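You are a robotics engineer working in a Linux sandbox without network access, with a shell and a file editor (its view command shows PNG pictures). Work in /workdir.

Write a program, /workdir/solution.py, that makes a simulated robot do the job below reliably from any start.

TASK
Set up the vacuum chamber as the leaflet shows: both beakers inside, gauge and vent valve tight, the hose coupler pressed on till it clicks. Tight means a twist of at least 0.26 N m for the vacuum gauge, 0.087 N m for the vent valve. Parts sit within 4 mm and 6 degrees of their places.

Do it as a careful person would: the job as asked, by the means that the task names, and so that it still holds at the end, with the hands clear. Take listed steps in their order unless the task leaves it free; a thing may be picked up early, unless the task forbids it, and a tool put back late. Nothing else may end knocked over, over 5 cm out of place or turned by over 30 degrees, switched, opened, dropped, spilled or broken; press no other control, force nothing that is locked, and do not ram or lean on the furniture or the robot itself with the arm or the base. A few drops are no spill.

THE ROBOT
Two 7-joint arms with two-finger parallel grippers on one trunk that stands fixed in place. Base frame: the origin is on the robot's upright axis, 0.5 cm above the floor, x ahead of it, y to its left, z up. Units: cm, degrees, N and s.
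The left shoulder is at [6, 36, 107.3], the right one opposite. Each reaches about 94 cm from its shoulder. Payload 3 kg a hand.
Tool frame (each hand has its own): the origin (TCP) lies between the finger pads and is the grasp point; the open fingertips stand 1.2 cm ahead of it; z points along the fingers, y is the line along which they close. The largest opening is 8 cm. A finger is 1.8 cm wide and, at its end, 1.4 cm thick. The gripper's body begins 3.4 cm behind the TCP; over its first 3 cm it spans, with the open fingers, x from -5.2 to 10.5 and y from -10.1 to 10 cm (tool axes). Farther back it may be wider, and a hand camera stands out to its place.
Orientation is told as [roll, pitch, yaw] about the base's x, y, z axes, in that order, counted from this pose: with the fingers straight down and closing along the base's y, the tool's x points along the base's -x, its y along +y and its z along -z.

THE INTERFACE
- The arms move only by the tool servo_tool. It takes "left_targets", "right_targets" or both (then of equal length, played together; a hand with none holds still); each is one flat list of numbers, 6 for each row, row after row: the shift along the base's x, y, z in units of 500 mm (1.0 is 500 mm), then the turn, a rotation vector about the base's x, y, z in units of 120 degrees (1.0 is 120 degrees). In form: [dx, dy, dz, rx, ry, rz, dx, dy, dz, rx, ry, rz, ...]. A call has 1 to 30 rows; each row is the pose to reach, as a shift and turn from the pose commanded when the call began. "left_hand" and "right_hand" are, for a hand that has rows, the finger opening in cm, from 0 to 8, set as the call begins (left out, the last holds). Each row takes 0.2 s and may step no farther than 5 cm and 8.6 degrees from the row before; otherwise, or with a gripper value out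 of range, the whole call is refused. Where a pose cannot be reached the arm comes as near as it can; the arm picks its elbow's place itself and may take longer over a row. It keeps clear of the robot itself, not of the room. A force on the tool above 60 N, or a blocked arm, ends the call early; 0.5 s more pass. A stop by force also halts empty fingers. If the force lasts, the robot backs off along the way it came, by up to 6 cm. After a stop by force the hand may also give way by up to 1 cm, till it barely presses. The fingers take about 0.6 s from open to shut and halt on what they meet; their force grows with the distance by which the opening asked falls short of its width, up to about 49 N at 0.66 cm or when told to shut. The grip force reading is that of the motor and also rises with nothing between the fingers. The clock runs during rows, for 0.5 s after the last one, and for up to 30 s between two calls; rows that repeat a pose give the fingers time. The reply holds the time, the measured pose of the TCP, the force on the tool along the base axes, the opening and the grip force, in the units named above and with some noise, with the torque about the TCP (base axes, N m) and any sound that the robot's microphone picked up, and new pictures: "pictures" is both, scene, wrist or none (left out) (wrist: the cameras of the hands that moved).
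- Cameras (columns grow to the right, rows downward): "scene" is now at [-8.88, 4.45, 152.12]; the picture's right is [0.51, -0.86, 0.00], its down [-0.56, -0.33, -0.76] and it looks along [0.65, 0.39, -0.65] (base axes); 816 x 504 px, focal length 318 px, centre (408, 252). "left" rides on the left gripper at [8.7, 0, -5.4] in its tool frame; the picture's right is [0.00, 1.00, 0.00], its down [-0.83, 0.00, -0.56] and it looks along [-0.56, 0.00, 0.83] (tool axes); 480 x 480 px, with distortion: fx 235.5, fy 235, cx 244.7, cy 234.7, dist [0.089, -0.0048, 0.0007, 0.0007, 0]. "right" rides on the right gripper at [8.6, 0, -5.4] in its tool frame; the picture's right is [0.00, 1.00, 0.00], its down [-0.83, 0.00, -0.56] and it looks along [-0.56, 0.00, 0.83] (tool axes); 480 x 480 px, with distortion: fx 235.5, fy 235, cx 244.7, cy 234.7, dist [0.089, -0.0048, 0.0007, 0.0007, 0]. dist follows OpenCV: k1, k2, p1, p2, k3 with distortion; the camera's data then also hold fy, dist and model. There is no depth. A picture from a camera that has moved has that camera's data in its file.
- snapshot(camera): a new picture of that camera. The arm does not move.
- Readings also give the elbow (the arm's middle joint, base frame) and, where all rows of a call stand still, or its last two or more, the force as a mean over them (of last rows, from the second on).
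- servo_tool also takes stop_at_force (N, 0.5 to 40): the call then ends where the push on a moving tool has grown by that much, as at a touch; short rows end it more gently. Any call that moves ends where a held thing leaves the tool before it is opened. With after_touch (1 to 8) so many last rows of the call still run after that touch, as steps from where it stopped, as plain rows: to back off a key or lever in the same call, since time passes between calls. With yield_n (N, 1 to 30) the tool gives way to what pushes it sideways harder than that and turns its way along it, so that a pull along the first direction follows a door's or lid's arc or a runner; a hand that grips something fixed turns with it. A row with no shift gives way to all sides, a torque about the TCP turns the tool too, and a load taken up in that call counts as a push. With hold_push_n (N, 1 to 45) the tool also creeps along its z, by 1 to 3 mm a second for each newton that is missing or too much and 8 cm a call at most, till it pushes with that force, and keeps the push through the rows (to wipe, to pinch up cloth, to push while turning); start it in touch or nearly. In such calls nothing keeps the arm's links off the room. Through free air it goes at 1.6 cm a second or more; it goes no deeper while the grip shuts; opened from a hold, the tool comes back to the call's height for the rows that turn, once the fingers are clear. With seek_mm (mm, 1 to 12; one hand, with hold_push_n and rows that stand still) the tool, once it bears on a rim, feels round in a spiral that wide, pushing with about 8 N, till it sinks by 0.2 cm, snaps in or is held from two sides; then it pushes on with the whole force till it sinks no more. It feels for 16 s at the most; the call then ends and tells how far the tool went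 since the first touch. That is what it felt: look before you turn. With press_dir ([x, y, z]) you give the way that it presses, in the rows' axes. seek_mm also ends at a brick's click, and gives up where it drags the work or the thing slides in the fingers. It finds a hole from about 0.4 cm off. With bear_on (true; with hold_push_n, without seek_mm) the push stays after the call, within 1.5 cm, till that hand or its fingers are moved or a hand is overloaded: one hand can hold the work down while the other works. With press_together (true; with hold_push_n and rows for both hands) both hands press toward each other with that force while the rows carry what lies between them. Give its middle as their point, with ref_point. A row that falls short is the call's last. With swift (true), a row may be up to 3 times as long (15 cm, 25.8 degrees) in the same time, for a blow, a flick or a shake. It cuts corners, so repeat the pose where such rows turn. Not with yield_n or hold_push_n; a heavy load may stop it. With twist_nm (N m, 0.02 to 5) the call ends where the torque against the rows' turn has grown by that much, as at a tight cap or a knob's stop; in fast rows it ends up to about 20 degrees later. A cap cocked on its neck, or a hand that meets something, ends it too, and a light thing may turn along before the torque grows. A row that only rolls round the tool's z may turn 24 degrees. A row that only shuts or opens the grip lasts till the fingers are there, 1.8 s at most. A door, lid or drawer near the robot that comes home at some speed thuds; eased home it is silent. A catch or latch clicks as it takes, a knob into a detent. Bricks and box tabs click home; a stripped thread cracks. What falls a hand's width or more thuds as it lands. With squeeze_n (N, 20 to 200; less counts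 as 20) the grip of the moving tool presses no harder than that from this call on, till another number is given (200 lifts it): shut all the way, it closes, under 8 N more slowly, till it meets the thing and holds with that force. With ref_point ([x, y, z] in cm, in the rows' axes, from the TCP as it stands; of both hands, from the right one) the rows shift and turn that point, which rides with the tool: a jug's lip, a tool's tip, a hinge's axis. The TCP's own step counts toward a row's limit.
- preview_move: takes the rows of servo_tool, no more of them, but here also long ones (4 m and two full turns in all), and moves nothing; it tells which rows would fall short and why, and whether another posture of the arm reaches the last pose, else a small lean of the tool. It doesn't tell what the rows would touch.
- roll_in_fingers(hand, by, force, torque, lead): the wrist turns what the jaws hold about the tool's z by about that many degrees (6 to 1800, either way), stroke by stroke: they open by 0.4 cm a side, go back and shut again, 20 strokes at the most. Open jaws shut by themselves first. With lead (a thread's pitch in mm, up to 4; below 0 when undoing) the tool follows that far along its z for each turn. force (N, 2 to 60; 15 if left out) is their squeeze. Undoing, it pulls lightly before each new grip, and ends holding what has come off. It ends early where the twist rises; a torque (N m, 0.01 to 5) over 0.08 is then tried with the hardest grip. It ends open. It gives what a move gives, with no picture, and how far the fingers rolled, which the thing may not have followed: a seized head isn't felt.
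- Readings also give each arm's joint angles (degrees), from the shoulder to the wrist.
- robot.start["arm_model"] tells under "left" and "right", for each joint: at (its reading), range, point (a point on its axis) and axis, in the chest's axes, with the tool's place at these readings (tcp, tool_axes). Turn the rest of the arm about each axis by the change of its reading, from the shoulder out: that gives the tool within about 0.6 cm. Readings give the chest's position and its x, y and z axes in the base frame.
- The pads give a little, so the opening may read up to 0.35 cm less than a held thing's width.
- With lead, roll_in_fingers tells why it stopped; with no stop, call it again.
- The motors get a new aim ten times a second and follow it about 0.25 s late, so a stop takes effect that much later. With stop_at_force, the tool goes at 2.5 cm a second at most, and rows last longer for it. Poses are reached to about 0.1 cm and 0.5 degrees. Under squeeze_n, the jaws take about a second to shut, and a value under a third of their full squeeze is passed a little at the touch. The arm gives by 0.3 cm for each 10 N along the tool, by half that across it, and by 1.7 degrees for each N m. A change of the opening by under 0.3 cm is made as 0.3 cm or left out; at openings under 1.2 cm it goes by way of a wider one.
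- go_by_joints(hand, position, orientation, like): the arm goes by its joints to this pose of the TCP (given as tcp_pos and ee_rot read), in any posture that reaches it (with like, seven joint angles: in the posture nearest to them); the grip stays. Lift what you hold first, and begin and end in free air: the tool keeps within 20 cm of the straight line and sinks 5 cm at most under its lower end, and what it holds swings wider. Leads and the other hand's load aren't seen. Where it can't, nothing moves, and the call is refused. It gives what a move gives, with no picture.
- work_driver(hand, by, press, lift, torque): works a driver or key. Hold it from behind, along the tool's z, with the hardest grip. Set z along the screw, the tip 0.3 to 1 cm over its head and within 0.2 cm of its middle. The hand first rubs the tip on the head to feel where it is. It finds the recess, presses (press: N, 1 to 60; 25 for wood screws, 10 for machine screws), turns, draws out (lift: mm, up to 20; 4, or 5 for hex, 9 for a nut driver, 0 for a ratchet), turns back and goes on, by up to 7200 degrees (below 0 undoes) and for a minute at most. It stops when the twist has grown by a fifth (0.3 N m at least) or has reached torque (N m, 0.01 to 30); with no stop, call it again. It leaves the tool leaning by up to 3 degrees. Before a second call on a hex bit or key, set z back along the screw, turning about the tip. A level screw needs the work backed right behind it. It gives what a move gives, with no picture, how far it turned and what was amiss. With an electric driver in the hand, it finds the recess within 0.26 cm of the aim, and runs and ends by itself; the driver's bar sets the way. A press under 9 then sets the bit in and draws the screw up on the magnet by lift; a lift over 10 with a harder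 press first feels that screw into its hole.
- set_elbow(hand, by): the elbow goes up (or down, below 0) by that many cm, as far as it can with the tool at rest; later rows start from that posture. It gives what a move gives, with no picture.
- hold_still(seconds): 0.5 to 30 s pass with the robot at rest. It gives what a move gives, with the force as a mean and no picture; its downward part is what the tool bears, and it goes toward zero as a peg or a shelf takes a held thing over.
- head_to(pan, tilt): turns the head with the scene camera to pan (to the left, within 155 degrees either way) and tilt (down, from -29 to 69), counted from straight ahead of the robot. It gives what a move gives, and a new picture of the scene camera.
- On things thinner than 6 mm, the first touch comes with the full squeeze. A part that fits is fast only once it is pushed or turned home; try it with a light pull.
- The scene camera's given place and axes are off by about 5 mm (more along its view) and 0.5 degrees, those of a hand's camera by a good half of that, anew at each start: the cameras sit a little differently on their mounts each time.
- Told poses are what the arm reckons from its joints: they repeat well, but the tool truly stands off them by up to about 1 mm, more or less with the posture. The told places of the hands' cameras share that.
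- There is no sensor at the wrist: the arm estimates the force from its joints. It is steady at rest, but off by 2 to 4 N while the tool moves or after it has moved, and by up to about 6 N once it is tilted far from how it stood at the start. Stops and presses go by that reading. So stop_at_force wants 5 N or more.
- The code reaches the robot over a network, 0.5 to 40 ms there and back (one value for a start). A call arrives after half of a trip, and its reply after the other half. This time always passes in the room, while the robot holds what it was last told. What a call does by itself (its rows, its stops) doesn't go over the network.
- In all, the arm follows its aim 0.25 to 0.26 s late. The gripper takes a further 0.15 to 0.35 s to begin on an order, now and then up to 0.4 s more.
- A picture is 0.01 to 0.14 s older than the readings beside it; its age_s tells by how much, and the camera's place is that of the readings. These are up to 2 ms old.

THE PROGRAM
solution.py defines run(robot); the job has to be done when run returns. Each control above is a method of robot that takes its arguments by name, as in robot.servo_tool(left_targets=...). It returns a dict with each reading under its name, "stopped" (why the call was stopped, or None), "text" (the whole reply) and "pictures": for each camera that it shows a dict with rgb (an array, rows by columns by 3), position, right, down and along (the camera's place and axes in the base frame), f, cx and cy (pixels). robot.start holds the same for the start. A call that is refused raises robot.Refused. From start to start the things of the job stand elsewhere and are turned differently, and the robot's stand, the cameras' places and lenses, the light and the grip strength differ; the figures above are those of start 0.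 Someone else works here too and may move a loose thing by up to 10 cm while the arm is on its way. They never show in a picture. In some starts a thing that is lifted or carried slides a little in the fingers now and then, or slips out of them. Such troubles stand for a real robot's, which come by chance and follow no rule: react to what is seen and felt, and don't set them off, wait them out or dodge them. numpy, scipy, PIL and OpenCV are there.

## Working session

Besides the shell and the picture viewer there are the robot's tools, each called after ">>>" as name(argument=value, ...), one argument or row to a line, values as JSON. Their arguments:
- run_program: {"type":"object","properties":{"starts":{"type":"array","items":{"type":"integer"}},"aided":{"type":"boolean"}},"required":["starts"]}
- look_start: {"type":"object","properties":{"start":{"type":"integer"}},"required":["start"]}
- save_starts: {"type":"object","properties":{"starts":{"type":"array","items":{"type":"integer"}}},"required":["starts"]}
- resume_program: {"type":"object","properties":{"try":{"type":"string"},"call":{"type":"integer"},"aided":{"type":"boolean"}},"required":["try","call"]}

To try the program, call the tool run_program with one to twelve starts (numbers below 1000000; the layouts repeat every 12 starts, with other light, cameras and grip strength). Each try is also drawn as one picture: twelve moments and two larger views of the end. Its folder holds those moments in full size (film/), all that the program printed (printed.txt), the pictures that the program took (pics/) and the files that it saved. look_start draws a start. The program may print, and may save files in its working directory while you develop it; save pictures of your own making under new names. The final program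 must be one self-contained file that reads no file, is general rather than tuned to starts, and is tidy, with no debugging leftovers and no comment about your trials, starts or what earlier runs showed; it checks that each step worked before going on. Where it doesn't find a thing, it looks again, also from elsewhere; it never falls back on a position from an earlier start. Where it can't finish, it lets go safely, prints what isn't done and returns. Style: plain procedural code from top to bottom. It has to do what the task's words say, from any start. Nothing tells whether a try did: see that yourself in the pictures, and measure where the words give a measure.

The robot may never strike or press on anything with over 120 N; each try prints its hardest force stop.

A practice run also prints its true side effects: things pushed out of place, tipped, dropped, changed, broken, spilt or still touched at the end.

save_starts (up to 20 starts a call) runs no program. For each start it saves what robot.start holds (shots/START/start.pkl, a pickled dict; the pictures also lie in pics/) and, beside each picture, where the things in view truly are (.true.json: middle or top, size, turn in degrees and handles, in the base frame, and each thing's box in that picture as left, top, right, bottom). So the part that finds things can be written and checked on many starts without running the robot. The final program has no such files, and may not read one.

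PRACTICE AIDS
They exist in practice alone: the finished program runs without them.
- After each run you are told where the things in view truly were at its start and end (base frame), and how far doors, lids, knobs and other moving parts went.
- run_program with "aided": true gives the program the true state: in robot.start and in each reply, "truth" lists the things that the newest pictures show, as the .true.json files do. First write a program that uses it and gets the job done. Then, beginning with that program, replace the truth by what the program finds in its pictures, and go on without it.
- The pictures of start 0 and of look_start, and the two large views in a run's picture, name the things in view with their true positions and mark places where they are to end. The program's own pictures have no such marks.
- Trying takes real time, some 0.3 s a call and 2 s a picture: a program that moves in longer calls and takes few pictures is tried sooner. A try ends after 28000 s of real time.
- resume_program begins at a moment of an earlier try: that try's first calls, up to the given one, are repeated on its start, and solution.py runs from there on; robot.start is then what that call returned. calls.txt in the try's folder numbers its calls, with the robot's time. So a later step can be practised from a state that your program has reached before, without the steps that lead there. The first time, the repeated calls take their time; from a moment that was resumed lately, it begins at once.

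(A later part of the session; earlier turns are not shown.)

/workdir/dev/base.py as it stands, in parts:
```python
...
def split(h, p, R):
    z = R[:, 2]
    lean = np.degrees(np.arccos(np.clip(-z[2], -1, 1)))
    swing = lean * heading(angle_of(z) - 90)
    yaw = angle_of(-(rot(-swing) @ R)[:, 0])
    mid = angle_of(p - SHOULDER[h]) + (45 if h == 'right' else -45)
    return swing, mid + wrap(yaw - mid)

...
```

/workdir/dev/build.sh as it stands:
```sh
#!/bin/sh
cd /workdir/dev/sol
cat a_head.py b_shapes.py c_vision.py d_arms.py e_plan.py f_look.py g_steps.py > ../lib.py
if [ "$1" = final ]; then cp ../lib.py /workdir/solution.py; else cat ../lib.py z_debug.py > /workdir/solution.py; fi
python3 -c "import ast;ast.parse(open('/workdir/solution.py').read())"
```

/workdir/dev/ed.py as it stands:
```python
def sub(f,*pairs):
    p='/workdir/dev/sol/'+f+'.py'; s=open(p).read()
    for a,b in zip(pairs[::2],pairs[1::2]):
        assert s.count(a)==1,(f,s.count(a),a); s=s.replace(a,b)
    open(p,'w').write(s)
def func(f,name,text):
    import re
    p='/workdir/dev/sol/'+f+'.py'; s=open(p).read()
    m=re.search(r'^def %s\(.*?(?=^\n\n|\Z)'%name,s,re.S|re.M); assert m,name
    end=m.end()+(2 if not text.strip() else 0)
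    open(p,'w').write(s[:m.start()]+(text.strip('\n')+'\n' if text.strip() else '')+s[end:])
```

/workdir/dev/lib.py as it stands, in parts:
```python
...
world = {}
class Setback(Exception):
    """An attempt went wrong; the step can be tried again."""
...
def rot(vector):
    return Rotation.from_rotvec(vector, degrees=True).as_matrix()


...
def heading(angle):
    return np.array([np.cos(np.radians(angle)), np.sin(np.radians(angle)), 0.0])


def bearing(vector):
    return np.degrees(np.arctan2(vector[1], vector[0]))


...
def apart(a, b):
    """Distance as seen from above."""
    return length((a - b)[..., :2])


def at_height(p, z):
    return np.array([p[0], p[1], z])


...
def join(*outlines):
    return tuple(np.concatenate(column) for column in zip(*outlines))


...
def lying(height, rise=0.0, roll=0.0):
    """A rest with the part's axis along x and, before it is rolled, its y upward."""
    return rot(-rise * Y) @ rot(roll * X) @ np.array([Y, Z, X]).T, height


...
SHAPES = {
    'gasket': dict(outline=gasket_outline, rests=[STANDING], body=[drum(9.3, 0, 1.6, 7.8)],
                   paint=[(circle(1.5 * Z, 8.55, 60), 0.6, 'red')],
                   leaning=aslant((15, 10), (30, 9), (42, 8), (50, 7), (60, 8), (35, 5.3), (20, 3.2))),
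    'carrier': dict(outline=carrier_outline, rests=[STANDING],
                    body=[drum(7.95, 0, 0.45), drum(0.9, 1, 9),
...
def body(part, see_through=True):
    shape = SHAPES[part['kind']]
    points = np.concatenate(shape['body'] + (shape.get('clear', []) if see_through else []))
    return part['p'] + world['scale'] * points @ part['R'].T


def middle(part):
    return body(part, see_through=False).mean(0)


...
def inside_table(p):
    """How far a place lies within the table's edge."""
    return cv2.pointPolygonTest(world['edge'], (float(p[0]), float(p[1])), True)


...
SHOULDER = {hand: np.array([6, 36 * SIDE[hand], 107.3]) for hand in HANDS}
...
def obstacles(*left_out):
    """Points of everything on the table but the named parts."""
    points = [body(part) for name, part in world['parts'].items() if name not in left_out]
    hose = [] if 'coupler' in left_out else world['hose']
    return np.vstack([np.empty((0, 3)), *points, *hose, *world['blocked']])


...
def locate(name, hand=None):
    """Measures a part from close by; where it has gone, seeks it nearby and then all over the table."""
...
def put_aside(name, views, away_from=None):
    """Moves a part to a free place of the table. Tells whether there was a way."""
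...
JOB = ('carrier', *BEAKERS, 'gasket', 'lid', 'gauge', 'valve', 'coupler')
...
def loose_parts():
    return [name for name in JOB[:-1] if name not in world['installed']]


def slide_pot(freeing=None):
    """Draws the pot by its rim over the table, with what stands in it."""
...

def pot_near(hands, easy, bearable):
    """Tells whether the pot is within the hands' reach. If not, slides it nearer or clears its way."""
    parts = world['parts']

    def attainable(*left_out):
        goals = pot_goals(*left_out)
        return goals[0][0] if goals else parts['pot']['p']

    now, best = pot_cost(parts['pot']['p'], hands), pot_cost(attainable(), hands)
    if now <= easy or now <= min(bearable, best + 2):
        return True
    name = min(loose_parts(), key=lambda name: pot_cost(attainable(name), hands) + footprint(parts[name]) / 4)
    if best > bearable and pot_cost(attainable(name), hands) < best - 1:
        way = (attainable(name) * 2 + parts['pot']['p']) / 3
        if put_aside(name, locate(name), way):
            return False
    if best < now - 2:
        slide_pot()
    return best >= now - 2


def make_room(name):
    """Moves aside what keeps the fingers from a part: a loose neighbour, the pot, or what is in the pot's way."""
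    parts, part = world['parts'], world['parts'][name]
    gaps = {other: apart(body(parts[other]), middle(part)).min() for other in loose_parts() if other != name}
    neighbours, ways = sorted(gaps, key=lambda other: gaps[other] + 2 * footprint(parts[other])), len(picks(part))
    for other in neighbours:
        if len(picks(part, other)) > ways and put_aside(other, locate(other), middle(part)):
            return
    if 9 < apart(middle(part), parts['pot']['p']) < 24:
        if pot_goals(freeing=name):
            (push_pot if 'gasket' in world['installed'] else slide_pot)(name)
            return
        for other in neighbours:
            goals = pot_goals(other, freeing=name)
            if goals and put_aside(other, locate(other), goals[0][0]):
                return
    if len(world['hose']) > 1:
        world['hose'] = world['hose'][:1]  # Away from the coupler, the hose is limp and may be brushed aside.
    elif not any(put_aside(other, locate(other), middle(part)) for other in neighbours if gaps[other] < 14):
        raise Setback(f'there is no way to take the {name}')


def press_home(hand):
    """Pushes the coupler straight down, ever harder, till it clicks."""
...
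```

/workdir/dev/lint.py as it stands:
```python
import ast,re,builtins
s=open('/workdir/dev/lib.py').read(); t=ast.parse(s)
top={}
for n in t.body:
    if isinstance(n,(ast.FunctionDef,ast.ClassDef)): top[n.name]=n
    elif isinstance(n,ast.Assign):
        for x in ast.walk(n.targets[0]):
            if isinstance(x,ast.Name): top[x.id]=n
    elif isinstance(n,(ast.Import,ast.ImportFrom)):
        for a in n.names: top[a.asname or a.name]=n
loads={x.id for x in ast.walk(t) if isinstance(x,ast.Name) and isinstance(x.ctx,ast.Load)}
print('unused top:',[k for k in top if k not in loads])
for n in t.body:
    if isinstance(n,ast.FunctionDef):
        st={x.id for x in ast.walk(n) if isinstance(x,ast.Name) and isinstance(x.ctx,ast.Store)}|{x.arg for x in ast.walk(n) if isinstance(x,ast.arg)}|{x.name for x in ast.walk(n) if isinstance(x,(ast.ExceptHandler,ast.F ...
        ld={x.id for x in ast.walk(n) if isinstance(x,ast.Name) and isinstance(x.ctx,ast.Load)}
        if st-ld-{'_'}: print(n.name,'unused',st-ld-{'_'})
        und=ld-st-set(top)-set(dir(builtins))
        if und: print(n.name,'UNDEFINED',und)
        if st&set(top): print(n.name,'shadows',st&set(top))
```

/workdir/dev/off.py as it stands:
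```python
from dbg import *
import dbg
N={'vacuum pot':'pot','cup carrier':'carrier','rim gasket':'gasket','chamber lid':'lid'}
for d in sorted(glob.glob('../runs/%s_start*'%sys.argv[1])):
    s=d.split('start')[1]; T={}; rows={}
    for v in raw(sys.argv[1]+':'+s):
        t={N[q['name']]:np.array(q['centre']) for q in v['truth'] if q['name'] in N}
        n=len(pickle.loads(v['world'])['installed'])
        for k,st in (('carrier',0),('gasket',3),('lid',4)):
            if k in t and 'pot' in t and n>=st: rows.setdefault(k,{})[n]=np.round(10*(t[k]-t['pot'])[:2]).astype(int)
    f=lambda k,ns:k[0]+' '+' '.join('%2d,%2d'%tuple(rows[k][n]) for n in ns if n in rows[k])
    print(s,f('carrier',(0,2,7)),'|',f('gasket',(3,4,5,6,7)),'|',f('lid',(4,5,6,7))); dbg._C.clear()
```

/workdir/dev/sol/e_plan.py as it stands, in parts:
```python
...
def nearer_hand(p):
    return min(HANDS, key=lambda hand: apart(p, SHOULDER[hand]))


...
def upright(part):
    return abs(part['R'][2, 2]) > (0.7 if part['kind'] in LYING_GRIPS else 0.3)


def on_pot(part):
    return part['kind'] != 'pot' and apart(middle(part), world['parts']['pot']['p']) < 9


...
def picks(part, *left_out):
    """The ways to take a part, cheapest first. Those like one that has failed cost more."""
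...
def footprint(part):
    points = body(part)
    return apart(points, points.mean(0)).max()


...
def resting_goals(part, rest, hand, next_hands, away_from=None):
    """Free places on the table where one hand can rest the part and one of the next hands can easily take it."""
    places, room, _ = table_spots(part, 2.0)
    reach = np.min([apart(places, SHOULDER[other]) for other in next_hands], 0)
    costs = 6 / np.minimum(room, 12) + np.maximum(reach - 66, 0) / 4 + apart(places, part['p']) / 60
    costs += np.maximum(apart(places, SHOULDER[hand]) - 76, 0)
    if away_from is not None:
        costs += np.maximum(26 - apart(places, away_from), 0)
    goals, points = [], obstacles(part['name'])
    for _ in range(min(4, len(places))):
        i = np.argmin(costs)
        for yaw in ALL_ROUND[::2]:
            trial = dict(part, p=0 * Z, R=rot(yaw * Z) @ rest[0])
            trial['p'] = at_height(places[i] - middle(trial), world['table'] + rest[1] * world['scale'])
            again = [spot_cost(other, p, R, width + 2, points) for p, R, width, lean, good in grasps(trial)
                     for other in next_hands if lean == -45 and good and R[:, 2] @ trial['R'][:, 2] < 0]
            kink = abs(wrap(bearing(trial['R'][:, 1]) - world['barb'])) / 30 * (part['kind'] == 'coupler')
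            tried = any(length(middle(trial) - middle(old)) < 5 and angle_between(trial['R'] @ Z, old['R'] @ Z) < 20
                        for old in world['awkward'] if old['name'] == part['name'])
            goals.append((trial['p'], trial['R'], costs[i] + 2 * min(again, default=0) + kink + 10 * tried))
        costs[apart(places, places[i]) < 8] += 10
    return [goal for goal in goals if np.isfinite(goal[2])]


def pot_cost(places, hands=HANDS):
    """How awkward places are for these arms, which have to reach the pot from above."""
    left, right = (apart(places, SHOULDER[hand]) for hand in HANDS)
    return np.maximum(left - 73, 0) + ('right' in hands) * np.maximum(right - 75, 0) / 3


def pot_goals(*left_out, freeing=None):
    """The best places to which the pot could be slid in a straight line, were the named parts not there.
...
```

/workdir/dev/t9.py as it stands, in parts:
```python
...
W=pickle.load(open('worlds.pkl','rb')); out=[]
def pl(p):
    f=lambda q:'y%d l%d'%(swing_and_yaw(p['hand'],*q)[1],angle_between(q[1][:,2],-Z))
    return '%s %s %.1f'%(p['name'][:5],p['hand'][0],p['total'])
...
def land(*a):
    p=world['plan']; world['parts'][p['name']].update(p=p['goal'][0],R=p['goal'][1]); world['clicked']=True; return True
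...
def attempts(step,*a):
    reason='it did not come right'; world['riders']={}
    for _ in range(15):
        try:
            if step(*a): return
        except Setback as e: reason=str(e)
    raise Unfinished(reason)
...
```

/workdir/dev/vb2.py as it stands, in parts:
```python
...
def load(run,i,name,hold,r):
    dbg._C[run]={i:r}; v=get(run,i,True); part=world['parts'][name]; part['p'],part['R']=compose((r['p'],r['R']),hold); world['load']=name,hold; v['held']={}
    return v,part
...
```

```bash
cd /workdir/dev; cat > t20.py <<'E'
# random slips and displacements at any take: can the planner always finish?
exec(open('t9.py').read().split("if __name__")[0])
import multiprocessing as mp
def use(h): pass
def travel(h,p,R,o=None): world['aim'][h]=(p,R)
def move(h,p,**k): world['aim'][h]=(p,world['aim'][h][1]); out.append('PUSH')
def measured(h): return world['aim'][h]
def measure_stack(h): pass
def shift(h,by,**k):
    if 'stop_at_force' in k: land(); out[-1]='SLIDE%s'%world['parts']['pot']['p'][:2]
def set_down(p):
    out[-1]='ASIDE '+out[-1]; land(); q=world['parts'][p['name']]
    if -0.5<q['R'][2,2]<-0.1: q['R']=rot(bearing(q['R'][:,2])*Z)@lying(1.5)[0]; q['p']=at_height(q['p'],world['table']+1.5)
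S={}
def scatter(name,towards,spread,drop):
    rng=S['rng']; part=world['parts'][name]; rests=SHAPES[part['kind']]['rests']; tree=cKDTree(obstacles(name)[:,:2]); p0=part['p']; R0=part['R']
    for _ in range(300):
        if drop:
            i=rng.integers(2) if part['kind']=='beaker' else 0
            c=p0+rng.uniform(0,.6)**2*(towards-p0)+rng.normal(0,spread*(1+i),3)
            part['R']=rot(rng.uniform(0,360)*Z)@rests[i][0] if part['kind']!='lid' else R0; part['p']=at_height(c,world['table']+rests[i][1])
        else: part['p']=p0+rng.uniform(3,10)*heading(rng.uniform(0,360))
        if tree.query(body(part)[:,:2])[0].min()>0.7 and inside_table(middle(part))>footprint(part) and not on_pot(part) and middle(part)[0]<92 and apart(middle(part),SHOULDER[nearer_hand(middle(part))])<87:
            out.append('%s %s %s u%d'%('DROP' if drop else 'MOVED',name[:5],middle(part)[:2],upright(part))); S['snap']=pickle.dumps(world); return
    part['p']=p0; part['R']=R0
def take(plan,v):
    n=plan['name']; S['n']+=1
    if n!='pot' and S['n'] in S['at']:
        scatter(n,plan['goal'][0],3,S['rng'].random()<.6); raise Setback('slip')
    out.append(pl(plan)); world['plan']=plan
def job(a):
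    s,k=a; S.update(rng=np.random.default_rng(s*1000+k),n=0,snap=None); S['at']={1+S['rng'].integers(2),1+S['rng'].integers(6)}
    world.clear(); world.update(copy.deepcopy(W[s])); world.update(installed=[],clicked=False,awkward=[],failed=[],riders={},blocked=[],load=None,aim={}); world['barb'] = bearing(world['parts']['coupler']['R'][:, 1])
    out.clear(); t0=time.time(); ok=True
    try:
        for name in JOB:
            attempts(place_part,name); world['installed'].append(name)
    except Unfinished as e:
        ok=False; out.append('FAIL %s %s'%(name,e))
        if S['snap']: open('fails/s%d_%d.pkl'%(s,k),'wb').write(S['snap'])
    return s,k,ok,list(out),time.time()-t0
_p=print
def print(*a): pass
if __name__=='__main__':
    jobs=[(s,k) for s in W for k in range(int(sys.argv[1]),int(sys.argv[2]))] if ':' not in sys.argv[1] else [tuple(map(int,a.split(':'))) for a in sys.argv[1:]]
    with mp.Pool(mp.cpu_count()) as P: R=P.map(job,jobs,1)
    for s,k,ok,o,t in R:
        if not ok or len(o)>15 or ':' in sys.argv[1]: _p('%d:%d'%(s,k),' | '.join(o if len(o)<18 else o[:14]+['..']+o[-2:]),'%ds'%t)
    _p(np.mean([r[2] for r in R]),np.bincount([len(r[3]) for r in R]))
E
time timeout 570 python3 t20.py 0 5
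```

```text
real	9m30.009s
user	0m0.467s
sys	0m0.049s
```

```bash
cd /workdir/dev; pkill -f t20.py; python3 -c "
import pickle; print(list(pickle.load(open('worlds.pkl','rb'))))"; export OMP_NUM_THREADS=1 OPENBLAS_NUM_THREADS=1; S=$(python3 -c "
import pickle; print(list(pickle.load(open('worlds.pkl','rb')))[6])"); time timeout 300 python3 t20.py $S:0 $S:1
```

```text
[24, 25, 26, 27, 28, 29, 30, 43, 32, 33, 34, 35]
30:0 ASIDE secon l 3.0 | SLIDE[76.  7.] | carri l 1.2 | first l 6.8 | secon l 3.1 | SLIDE[67. 11.] | gaske l 1.4 | lid l 1.2 | ASIDE gauge r 6.8 | gauge l 2.8 | valve r 4.6 | coupl r 2.3 21s
30:1 ASIDE secon l 3.0 | SLIDE[76.  7.] | MOVED carri [69. 25.] u1 | carri l 1.2 | first l 6.8 | secon l 3.1 | SLIDE[67. 11.] | gaske l 1.4 | lid l 1.2 | ASIDE gauge r 6.8 | gauge l 2.8 | valve r 4.6 | coupl r 2.3 22s
1.0 [0 0 0 0 0 0 0 0 0 0 0 0 1 1]
real	0m22.558s
user	0m43.362s
sys	0m0.070s
```

```bash
cd /workdir/dev; python3 - <<'E'
from ed import *
func('g_steps','pot_near','''
def attainable(*left_out):
    """Where the pot could be slid, were the named parts not there."""
    goals = pot_goals(*left_out)
    return goals[0][0] if goals else world['parts']['pot']['p']


def neighbours_of(name):
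    """The other loose parts, the small and near ones first, each with its distance from the named part."""
    parts = world['parts']
    gaps = {other: apart(body(parts[other]), middle(parts[name])).min() for other in loose_parts() if other != name}
    return {other: gaps[other] for other in sorted(gaps, key=lambda other: gaps[other] + 2 * footprint(parts[other]))}


def free_part(name):
    """Puts aside a loose neighbour that keeps the fingers from a part. Tells whether there was one."""
    part = world['parts'][name]
    ways = len(picks(part))
    return any(len(picks(part, other)) > ways and put_aside(other, locate(other), middle(part))
               for other in neighbours_of(name))


def clear_way(hands, best):
    """Puts aside a loose part that, alone or with a second one, bars the pot's way. Tells whether there was one."""
    parts, loose = world['parts'], loose_parts()
    for groups in ([(one,) for one in loose], [(one, other) for one in loose for other in loose if one != other]):
        goals = {group: attainable(*group) for group in groups}
        gains = {group: best - pot_cost(goal, hands) for group, goal in goals.items()}
        for group in sorted(groups, key=lambda group: sum(footprint(parts[name]) for name in group) - 4 * gains[group]):
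            name, way = group[0], (2 * goals[group] + parts['pot']['p']) / 3
            if gains[group] > 1 and (put_aside(name, locate(name), way) if picks(parts[name]) else free_part(name)):
                return True
    return False


def pot_near(hands, easy, bearable):
    """Tells whether the pot is within the hands' reach. If not, slides it nearer or clears its way."""
    now, best = pot_cost(world['parts']['pot']['p'], hands), pot_cost(attainable(), hands)
    if now <= easy or now <= min(bearable, best + 2):
        return True
    if best > bearable and clear_way(hands, best):
        return False
    if best < now - 2:
        slide_pot()
    return best >= now - 2
''')
func('g_steps','make_room','''
def make_room(name):
    """Moves aside what keeps the fingers from a part: a loose neighbour, the pot, or what is in the pot's way."""
    if free_part(name):
        return
    centre, gaps = middle(world['parts'][name]), neighbours_of(name)
    if 9 < apart(centre, world['parts']['pot']['p']) < 24:
        if pot_goals(freeing=name):
            (push_pot if 'gasket' in world['installed'] else slide_pot)(name)
            return
        for other in gaps:
            goals = pot_goals(other, freeing=name)
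            if goals and put_aside(other, locate(other), goals[0][0]):
                return
    if len(world['hose']) > 1:
        world['hose'] = world['hose'][:1]  # Away from the coupler, the hose is limp and may be brushed aside.
    elif not any(put_aside(other, locate(other), centre) for other, gap in gaps.items() if gap < 14):
        raise Setback(f'there is no way to take the {name}')
''')
sub('e_plan',"""        costs += np.maximum(26 - apart(places, away_from), 0)
""","""        costs += np.maximum(26 - apart(places, away_from), 0)
        costs[apart(places, away_from) < apart(middle(part), away_from) + 2] = np.inf
""")
E
./build.sh; python3 lint.py
python3 - <<'E'
import re
s=open('/workdir/dev/t20.py').read()
s=s.replace("for name in JOB:\n","for name in JOB[:5]:\n").replace("len(o)>15","len(o)>12")
s=s.replace("""    with mp.Pool(mp.cpu_count()) as P: R=P.map(job,jobs,1)
    for s,k,ok,o,t in R:
""","""    P=mp.Pool(mp.cpu_count()); R=[]
    for s,k,ok,o,t in P.imap_unordered(job,jobs,1):
        R.append((s,k,ok,o,t)); sys.stdout.flush()
""")
open('/workdir/dev/t20.py','w').write(s)
E
cat > t21.py <<'E'
# dry run from a logged state
exec(open('t20.py').read().split("\nif __name__")[0])
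import glob
d=glob.glob('/workdir/runs/%s_start%s'%tuple(sys.argv[1].split(':')))[0]
V=[v for f in sorted(glob.glob(d+'/views*.pkl')) for v in pickle.load(open(f,'rb'))]
world.update(pickle.loads(V[int(sys.argv[2])]['world'])); S.update(n=0,at=[]); t0=time.time()
try:
    for name in JOB[len(world['installed']):]:
        attempts(place_part,name); world['installed'].append(name)
except Unfinished as e: out.append('FAIL %s'%e)
_p(' | '.join(out),time.time()-t0)
E
export OMP_NUM_THREADS=1 OPENBLAS_NUM_THREADS=1; python3 t21.py 035:8406 21;  python3 t21.py 035:8406 43;  (timeout 3000 python3 t20.py 0 10 > t20.out 2>&1 &) ; sleep 420; cat t20.out
```

```text
unused top: ['run']
ASIDE lid r 19.1 | ASIDE first l 4.4 | ASIDE secon l 15.2 | SLIDE[70.  4.] | carri l 1.1 | first l 2.4 | ASIDE secon l 4.1 | secon l 2.4 | gaske l 1.4 | lid r 1.0 | ASIDE gauge r 8.0 | gauge l 2.6 | valve r 3.8 | coupl r 2.3 30.307902574539185
ASIDE first l 4.2 | ASIDE secon l 12.7 | SLIDE[77. 23.] | carri l 1.2 | first l 2.4 | ASIDE secon l 4.1 | ASIDE secon l 3.7 | secon l 2.9 | SLIDE[69.  4.] | gaske l 1.4 | lid r 0.9 | ASIDE gauge r 8.0 | gauge l 2.6 | valve r 3.8 | coupl r 2.3 36.498666524887085
```

```bash
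sleep 560; cat /workdir/dev/t20.out
```

```text
(no output)
```

```bash
for i in $(seq 56); do pgrep -f t20.py >/dev/null || break; sleep 10; done; cat /workdir/dev/t20.out
```

```text
1.0 [ 0  0  0  0  0  0  1 22 63 23  7  4]
```

```bash
cd /workdir/dev; export OMP_NUM_THREADS=1 OPENBLAS_NUM_THREADS=1; (timeout 5000 python3 t20.py 10 34 > t20.out 2>&1 &) ; cat sol/b_shapes.py | head -270
```

```text
# ---------------------------------------------------------------- shapes of the parts
# A part's frame has its origin at the foot and z along its axis. An outline is a tuple of arrays with
# a row for each edge point: place, direction of the edge, direction into the part, the colour that
# grows in that direction, and whether the eye can see the point.

LIGHT = np.array([0.58, 0.58, 0.58])
RED = np.array([0.82, -0.41, -0.41])
GREEN = np.array([-0.5, 0.8, -0.3])
BLUE = np.array([-0.6, -0.17, 0.78])
BRASS = np.array([0.7, 0.1, -0.7])
BLACK = np.array([0.2, -0.75, -0.6])
ANY = np.zeros(3)
ABOUT_Y = np.array([Z, X, Y]).T

POT_RIM, POT_FLOOR, SOCKET, SOCKET_FLOOR = 10.5, 0.5, 4.6, 0.5
GASKET_SKIRT, LID_TOP, BAR_TOP, PORT_SPACING, NIPPLE_FOOT = 1.0, 1.6, 3.8, 6.0, 4.2


def join(*outlines):
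    return tuple(np.concatenate(column) for column in zip(*outlines))


def only(outline, keep):
    return outline[:4] + (outline[4] & keep,)


def line(a, b, inward, colour, count, seen=True):
    a, b = np.asarray(a, float), np.asarray(b, float)
    ones = np.ones((count, 1))
    points = a + (np.arange(count)[:, None] + 0.5) / count * (b - a)
    return points, ones * (b - a) / length(b - a), ones * inward, ones * colour, np.full(count, bool(seen))


def ring(centre, radius, colour, count, frame=LEVEL):
    out = circle(np.zeros(3), 1, count, frame)
    return (centre + radius * out, np.cross(frame[:, 2], out), -out, np.tile(colour, (count, 1)),
            np.ones(count, bool))


def facing(outline, eye):
    """For each point of a ring, how much its outer wall is turned to the eye."""
    sight = eye - outline[0]
    return -np.sum(outline[2] * sight, 1) / length(sight)


def half(outline, eye, near):
    """The near (1) or far (-1) half of a ring."""
    return only(outline, near * facing(outline, eye) > 0.08)


def rim(centre, radius, end, colour, count, eye, frame=LEVEL):
    """The silhouette of a cylinder's upper (1) or lower (-1) end."""
    edge = ring(centre, radius, colour, count, frame)
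    wall, face = facing(edge, eye), end * (eye - centre) @ frame[:, 2]
    return edge[0], edge[1], edge[2] - end * frame[:, 2], edge[3], (wall * face < 0) & (np.abs(wall) > 0.08)


def flanks(a, radius_a, b, radius_b, colour, count, eye):
    """The two straight sides of a cone's silhouette."""
    a, b = np.asarray(a, float), np.asarray(b, float)
    axis = (b - a) / length(b - a)
    height = (eye - a) @ axis
    toward = eye - a - height * axis
    cos = (radius_a + (radius_b - radius_a) * height / length(b - a)) / length(toward)
    seen, cos, toward = abs(cos) < 0.9, np.clip(cos, -0.9, 0.9), toward / length(toward)
    outs = [cos * toward + side * np.sqrt(1 - cos ** 2) * np.cross(axis, toward) for side in (-1, 1)]
    return join(*[line(a + radius_a * out, b + radius_b * out, -out, colour, count, seen) for out in outs])


def behind(outline, eye, centre, radius, top):
    """Which points an upright pillar hides."""
    points, sight = outline[0], eye - outline[0]
    exit_at = np.clip((top - points[:, 2]) / np.maximum(sight[:, 2], 1e-6), 0, 1)
    nearest = np.sum((centre - points)[:, :2] * sight[:, :2], 1) / np.maximum(length(sight[:, :2]) ** 2, 1e-6)
    return apart(points + np.clip(nearest, 0, exit_at)[:, None] * sight, centre) < radius


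def pot_outline(eye):
    return join(ring(POT_RIM * Z, 8.6, LIGHT, 48), ring(POT_RIM * Z, 8.25, -LIGHT, 48),
                flanks(Z, 8.55, 9 * Z, 8.55, ANY, 8, eye))


def carrier_outline(eye):
    plate = join(rim(0.45 * Z, 7.95, 1, LIGHT, 40, eye), rim(0 * Z, 7.95, -1, LIGHT, 40, eye),
                 *[ring(side * SOCKET * X + 1.6 * Z, radius, colour, 24)
                   for side in (-1, 1) for radius, colour in ((2.22, -LIGHT), (2.63, LIGHT))])
    return join(only(plate, ~behind(plate, eye, 0 * Z, 1.2, 9)), ring(9 * Z, 0.9, ANY, 12),
                flanks(7.4 * Z, 0.9, 8.8 * Z, 0.9, ANY, 3, eye), flanks(3 * Z, 0.7, 6.5 * Z, 0.7, ANY, 4, eye))


def beaker_outline(eye):
    return join(rim(8 * Z, 2.66, 1, LIGHT, 28, eye), rim(0 * Z, 1.93, -1, ANY, 20, eye),
                only(half(ring(8 * Z, 2.43, -LIGHT, 28), eye, 1), eye[2] > 9),
                flanks(0.5 * Z, 2.09, 7.5 * Z, 2.58, ANY, 10, eye),
                only(half(ring(4.45 * Z, 2.33, -BLUE, 20), eye, 1), eye[2] > 6))


def gasket_outline(eye):
    return join(rim(1.6 * Z, 9.24, 1, RED, 48, eye), rim(0 * Z, 9.24, -1, RED, 48, eye),
                half(ring(1.6 * Z, 7.8, -RED, 48), eye, 1), half(ring(1.15 * Z, 7.8, -RED, 48), eye, -1))


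def lid_outline(eye):
    top, nipple = BAR_TOP * Z, PORT_SPACING * X
    bar = join(*[line(top + s * 1.2 * Y - 7.5 * X, top + s * 1.2 * Y + 7.5 * X, -s * Y, LIGHT, 20) for s in (-1, 1)],
               *[line(top + s * 7.5 * X - 1.2 * Y, top + s * 7.5 * X + 1.2 * Y, -s * X, LIGHT, 5) for s in (-1, 1)],
               ring(top, 0.7, -LIGHT, 14), ring(top - nipple, 0.52, -LIGHT, 14))
    return join(only(bar, ~behind(bar, eye, nipple, 0.95, 6.1)), rim(nipple + 6 * Z, 0.44, 1, BRASS, 10, eye),
                flanks(nipple + 4.6 * Z, 0.5, nipple + 5.8 * Z, 0.5, BRASS, 4, eye),
                rim(LID_TOP * Z, 9.6, 1, ANY, 24, eye), rim(0.6 * Z, 9.6, -1, ANY, 24, eye))


def holder_outline(eye):
    edges = []
    for axis, reach, along, count in ((Y, 2.4, 8.2 * X, 16), (X, 8.2, 2.4 * Y, 10)):
        for out in (axis, -axis):
            centre = reach * out + 2 * Z * (eye @ out < reach)
            edges.append(line(centre - along, centre + along, -out, BRASS, count))
    return join(*edges)


def coupler_outline(eye):
    barb = flanks(3.07 * Z + 1.2 * Y, 0.42, 3.07 * Z + 2.1 * Y, 0.42, BRASS, 4, eye)
    top_glints = 75 < angle_between(eye - 4 * Z, Z) < 90
    return join(only(rim(4 * Z, 1.0, 1, BLUE, 20, eye), not top_glints), half(ring(2.15 * Z, 1.05, BLUE, 20), eye, 1),
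                flanks(2.3 * Z, 1.03, 3.8 * Z, 1.03, BLUE, 5, eye), flanks(0.2 * Z, 1.02, 1.9 * Z, 1.02, ANY, 5, eye),
                rim(0.03 * Z, 1.0, -1, ANY, 14, eye), only(barb, ~behind(barb, eye, 0 * Z, 1.1, 4)))


def stem_outline(thread, hexagon, eye):
    return join(rim(0.09 * Z, thread - 0.08, -1, BRASS, 14, eye),
                flanks(0.2 * Z, thread, 0.8 * Z, thread, BRASS, 3, eye),
                flanks(1.1 * Z, hexagon, 2.2 * Z, hexagon, BRASS, 4, eye))


def gauge_outline(eye):
    centre = 4.8 * Z
    case = join(*[rim(centre + s * 1.08 * Y, 2.47, s, BLACK, 36, eye, ABOUT_Y) for s in (-1, 1)],
                flanks(centre - 1.1 * Y, 2.47, centre + 1.1 * Y, 2.47, BLACK, 4, eye))
    return join(only(case, (np.abs(case[0][:, 0]) > 1.2) | (case[0][:, 2] > 4.8)),
                only(stem_outline(0.6, 0.87, eye), angle_between(eye, Z) > 45))


def valve_outline(eye):
    slant = angle_between(eye, Z)
    return join(rim(3.25 * Z, 1.46, -1, GREEN, 24, eye), rim(4.77 * Z, 1.38, 1, GREEN, 24, eye),
                flanks(3.4 * Z, 1.5, 4.5 * Z, 1.5, GREEN, 5, eye), only(stem_outline(0.39, 0.74, eye), slant > 35),
                only(flanks(2.6 * Z, 0.36, 3.0 * Z, 0.36, BRASS, 2, eye), 60 < slant < 110))


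def steps(start, stop, spacing=1.2):
    return np.linspace(start, stop, int(np.ceil(abs(stop - start) / spacing)) + 1)


def drum(radius, low, high, bore=0.0, centre=0 * Z, frame=LEVEL):
    """Points on the wall and the upper end of a cylinder."""
    rings = [(radius, z) for z in steps(low, high)] + [(r, high) for r in steps(bore, radius)[:-1]]
    return np.concatenate([circle(centre + z * frame[:, 2], r, int(5.3 * r) + 4, frame) for r, z in rings])


def block(half_length, half_width, top):
    return np.array([(x, y, z) for x in steps(-half_length, half_length) for y in steps(-half_width, half_width)
                     for z in (top - 1.2, top)])


def stroke(a, b):
    return np.linspace(a, b, 16)


def lying(height, rise=0.0, roll=0.0):
    """A rest with the part's axis along x and, before it is rolled, its y upward."""
    return rot(-rise * Y) @ rot(roll * X) @ np.array([Y, Z, X]).T, height


def aslant(*slopes, spins=(0,)):
    """The rests of a part that leans on something, from pairs of its tilt and height."""
    return [(rot(tilt * X) @ rot(spin * Z), height) for tilt, height in slopes for spin in spins]


def all_round(*poses):
    return [compose((0 * Z, rot(yaw * Z)), pose) for pose in poses for yaw in ALL_ROUND]


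STANDING, ON_HOLDER = (LEVEL, 0.0), (LEVEL, 2.0)
TIPPING_OVER = [lying(2.9, -18, roll) for roll in range(0, 360, 30)]

# Middle and spread of each colour as log lightness, warmth and greenness against the grey of the fingers.
COLOURS = {
    'white': ((0.15, 0.04, 0.0), (0.4, 0.13, 0.06)),
    'steel': ((-0.9, 0.0, 0.0), (0.8, 0.1, 0.05)),
    'black': ((-1.1, 0.0, -0.02), (0.55, 0.1, 0.05)),
    'red': ((-0.65, 1.1, -0.3), (0.6, 0.5, 0.28)),
    'green': ((-0.85, -0.12, 0.6), (0.7, 0.4, 0.22)),
    'sky': ((-0.7, -0.64, 0.11), (0.7, 0.17, 0.11)),
    'cobalt': ((-0.6, -1.0, -0.08), (0.6, 0.3, 0.14)),
    'brass': ((-0.5, 1.0, 0.27), (0.7, 0.42, 0.14)),
    'wood': ((-0.2, 0.8, 0.08), (0.5, 0.38, 0.2)),
}

# outline: see above; body: points of the surface that hide what is behind them; clear: further points of the surface;
# rests: how the part can sit on the table, as (R, height of its origin); spins: turns about its axis to try in a fit;
# paint: patches of one colour, as (points, radius around them, colour); leaning: how it can sit against the pot;
# in_pot: the poses that it can have in the pot, in the pot's frame.
SHAPES = {
    'gasket': dict(outline=gasket_outline, rests=[STANDING], body=[drum(9.3, 0, 1.6, 7.8)],
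                   paint=[(circle(1.5 * Z, 8.55, 60), 0.6, 'red')],
                   leaning=aslant((15, 10), (30, 9), (42, 8), (50, 7), (60, 8), (35, 5.3), (20, 3.2))),
    'carrier': dict(outline=carrier_outline, rests=[STANDING],
                    body=[drum(7.95, 0, 0.45), drum(0.9, 1, 9),
                          *[drum(2.6, 1.6, 1.6, 2.6, side * SOCKET * X) for side in (-1, 1)]],
                    paint=[([0.5 * Z], 7.7, 'white')], spins=(0, -20, 20, -40, 40, -60, 60, -80, 80),
                    leaning=aslant((15, 2), (30, 4.2), (45, 5.8), (60, 7), (25, 8.5)), in_pot=[(POT_FLOOR * Z, LEVEL)]),
    'pot': dict(outline=pot_outline, rests=[STANDING], body=[drum(8.5, 0, POT_RIM, 8.5)],
                paint=[(circle(POT_RIM * Z, 8.42, 160), 0.25, 'white'), ([POT_RIM * Z], 8.3, 'steel')]),
    'holder': dict(outline=holder_outline, rests=[STANDING], body=[block(8.2, 2.4, 2)],
                   paint=[(stroke(2 * Z - 6 * X, 2 * Z + 6 * X), 2.2, 'wood')]),
    'lid': dict(outline=lid_outline, rests=[STANDING],
                body=[block(7.1, 0.7, BAR_TOP - 0.4), drum(0.5, 4, 6, 0, PORT_SPACING * X)],
                clear=[drum(9.6, 0, LID_TOP), block(7.5, 1.2, BAR_TOP)],
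                paint=[(stroke(BAR_TOP * Z - 6.4 * X, BAR_TOP * Z + 4 * X), 1.1, 'white'),
                       ([PORT_SPACING * X + 4.6 * Z], 0.6, 'brass')], spins=(0, -8, 8, -16, 16),
                leaning=aslant((18, 3), (35, 5.5), (52, 7.5), spins=range(0, 360, 30))),
    'beaker': dict(outline=beaker_outline, rests=[STANDING, lying(2.0, 4.4)],
                   body=[drum(2.2, 0, 3.5, 2.2), drum(2.6, 4.5, 8, 2.6)],
                   paint=[([1.2 * Z], 1.8, 'sky'), (circle(7.5 * Z, 2.3, 30), 0.4, 'white')],
                   leaning=aslant((20, 1.6), (45, 2.3), (68, 2.8)),
                   in_pot=all_round((5 * Y + Z, LEVEL), *[((-4, y, 3.7), lying(0)[0]) for y in (-3.7, 3.7)])),
    'coupler': dict(outline=coupler_outline, rests=[STANDING, lying(1.05, 0, 90), lying(1.05, 0, -90)],
                    body=[drum(1.05, 0, 4), drum(0.45, 1, 4, 0, 3.07 * Z, ABOUT_Y)],
                    paint=[([3.3 * Z], 0.9, 'cobalt'), ([3.07 * Z + 1.7 * Y], 0.45, 'brass')]),
    'gauge': dict(outline=gauge_outline,
                  rests=[lying(1.1), lying(1.1, 0, 180), lying(0.55, 24, 90), lying(0.55, 24, -90)],
                  body=[drum(0.8, 0, 2.3), *[drum(2.5, -s * 1.1, s * 1.1, 0, 4.8 * Z, ABOUT_Y) for s in (-1, 1)]],
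                  paint=[([4.8 * Z + 0.8 * Y], 2.4, 'black'), ([4.8 * Z - 1.1 * Y], 2.0, 'white'),
                         (stroke(0.5 * Z, 1.7 * Z), 0.6, 'brass')]),
    'valve': dict(outline=valve_outline, rests=[lying(1.5), lying(0.42, 18), lying(4.8, -90)],
                  body=[drum(0.7, 0, 3), drum(1.5, 3.2, 4.8)],
                  paint=[([4 * Z], 1.1, 'green'), (stroke(0.6 * Z, 2 * Z), 0.55, 'brass')]),
}


def pose_of(part):
    return part['p'], part['R']


def body(part, see_through=True):
    shape = SHAPES[part['kind']]
    points = np.concatenate(shape['body'] + (shape.get('clear', []) if see_through else []))
    return part['p'] + world['scale'] * points @ part['R'].T


def middle(part):
    return body(part, see_through=False).mean(0)
```

```bash
cd /workdir/dev; python3 tq.py 35 3; python3 off.py 035 2>&1 | tail -14; for i in $(seq 55); do pgrep -f t20.py >/dev/null || break; sleep 10; done; cat t20.out
```

```text
035  136 g 1077 lid 0 f3 [0.41 0.38 0.4  0.39 0.42] | v 1077 lid -2 f0 [0.5]
035 9907 g 1085 lid -6 f1 [0.52 0.52 0.43 0.48 0.48] | v 1086 lid -5 f1 [0.38]
035  134 g 1080 lid -1 f2 [0.69] | v 1079 lid -1 f0 [0.49]
035 9907 g 1085 lid -6 f1 [0.52 0.52 0.43 0.48 0.48] | v 1086 lid -5 f1 [0.38]
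035  134 g 1080 lid -1 f2 [0.69] | v 1079 lid -1 f0 [0.49]
035  140 g 1080 lid 0 f0 [0.79] | v 1079 lid -2 f0 [0.33 0.65]
035  132 g 1080 lid -1 f2 [0.84] | v 1085 lid -2 f0 [0.68]
gauge 5 turn [1077.  1077.6 1080.  1084.  1085. ] lid [-6. -5. -1.  0.  0.] tw [0.42 0.44 0.69 0.83 0.84] false 1.6
valve 5 turn [1077.  1077.4 1079.  1085.8 1086. ] lid [-5.  -4.4 -2.  -1.2 -1. ] tw [0.38 0.4  0.5  0.67 0.68] false 0.2
136 c  1, 0  3, 1  2, 0 | g  0, 0  0, 1 -1, 0 -1, 0 -1, 0 | l  0, 0 -1,-1 -1, 0 -1, 0
137 c  0, 0 -2, 1 -2, 0 | g -1, 0 -1, 0 -1,-1 -1,-1  0,-1 | l  0, 0 -1,-1 -1,-2 -1,-2
140 c  2, 0  3, 1  3, 1 | g  1, 0  1, 0  1, 0  1, 0  1, 0 | l  2,-1  2, 1  0, 1  0, 1
Traceback (most recent call last):
  File "/workdir/dev/off.py", line 12, in <module>
    print(s,f('carrier',(0,2,7)),'|',f('gasket',(3,4,5,6,7)),'|',f('lid',(4,5,6,7))); dbg._C.clear()
                                     ~^^^^^^^^^^^^^^^^^^^^^^
  File "/workdir/dev/off.py", line 11, in <lambda>
    f=lambda k,ns:k[0]+' '+' '.join('%2d,%2d'%tuple(rows[k][n]) for n in ns if n in rows[k])
                           ~~~~~~~~^^^^^^^^^^^^^^^^^^^^^^^^^^^^^^^^^^^^^^^^^^^^^^^^^^^^^^^^^
  File "/workdir/dev/off.py", line 11, in <genexpr>
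    f=lambda k,ns:k[0]+' '+' '.join('%2d,%2d'%tuple(rows[k][n]) for n in ns if n in rows[k])
                                                                                    ~~~~^^^
KeyError: 'gasket'
```

```bash
for i in $(seq 57); do pgrep -f t20.py >/dev/null || break; sleep 10; done; cat /workdir/dev/t20.out
```

```text
(no output)
```

```bash
for i in $(seq 57); do pgrep -f "t20.py 10" >/dev/null || break; sleep 10; done; cat /workdir/dev/t20.out
```

```text
(no output)
```

```bash
for i in $(seq 57); do grep -q '^[01]\.[0-9]* \[' /workdir/dev/t20.out && break; sleep 10; done; cat /workdir/dev/t20.out
```

```text
(no output)
```

```bash
cat /workdir/dev/t20.out; ps aux | grep t20 | head; ls -t /workdir/dev/fails | head -3
```

```text
33:22 SLIDE[76.  0.] | MOVED carri [69. 16.] u1 | carri l 2.2 | SLIDE[75.  3.] | DROP first [81. 18.] u0 | first l 3.3 | ASIDE gaske l 2.3 | ASIDE secon l 10.6 | ASIDE secon l 3.6 | secon l 3.4 | SLIDE[68.  6.] | gaske l 1.4 | lid r 1.2 31s
1.0 [  0   0   0   0   0   0   5  60 120  69  20  11   2   1]
agent    11698  0.0  0.0   4320  2640 ?        S    02:53   0:00 grep t20
10_first_4.pkl
9_first_8.pkl
9_first_7.pkl
```

```bash
cd /workdir/dev; ./build.sh; python3 lint.py; python3 smoke.py; ./build.sh final; cp ../solution.py final_036.py; wc -l ../solution.py; grep -n -i "truth\|pickle\|open(" ../solution.py; awk 'length>120' ../solution.py | wc -l
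```

```text
unused top: ['run']
Trying again: the fingers did not close on the pot
Trying again: the fingers did not close on the pot
ok ['gasket', 'carrier', 'pot', 'holder', 'lid', 'first beaker', 'second beaker', 'coupler', 'gauge', 'valve'] []
1825 ../solution.py
0
```

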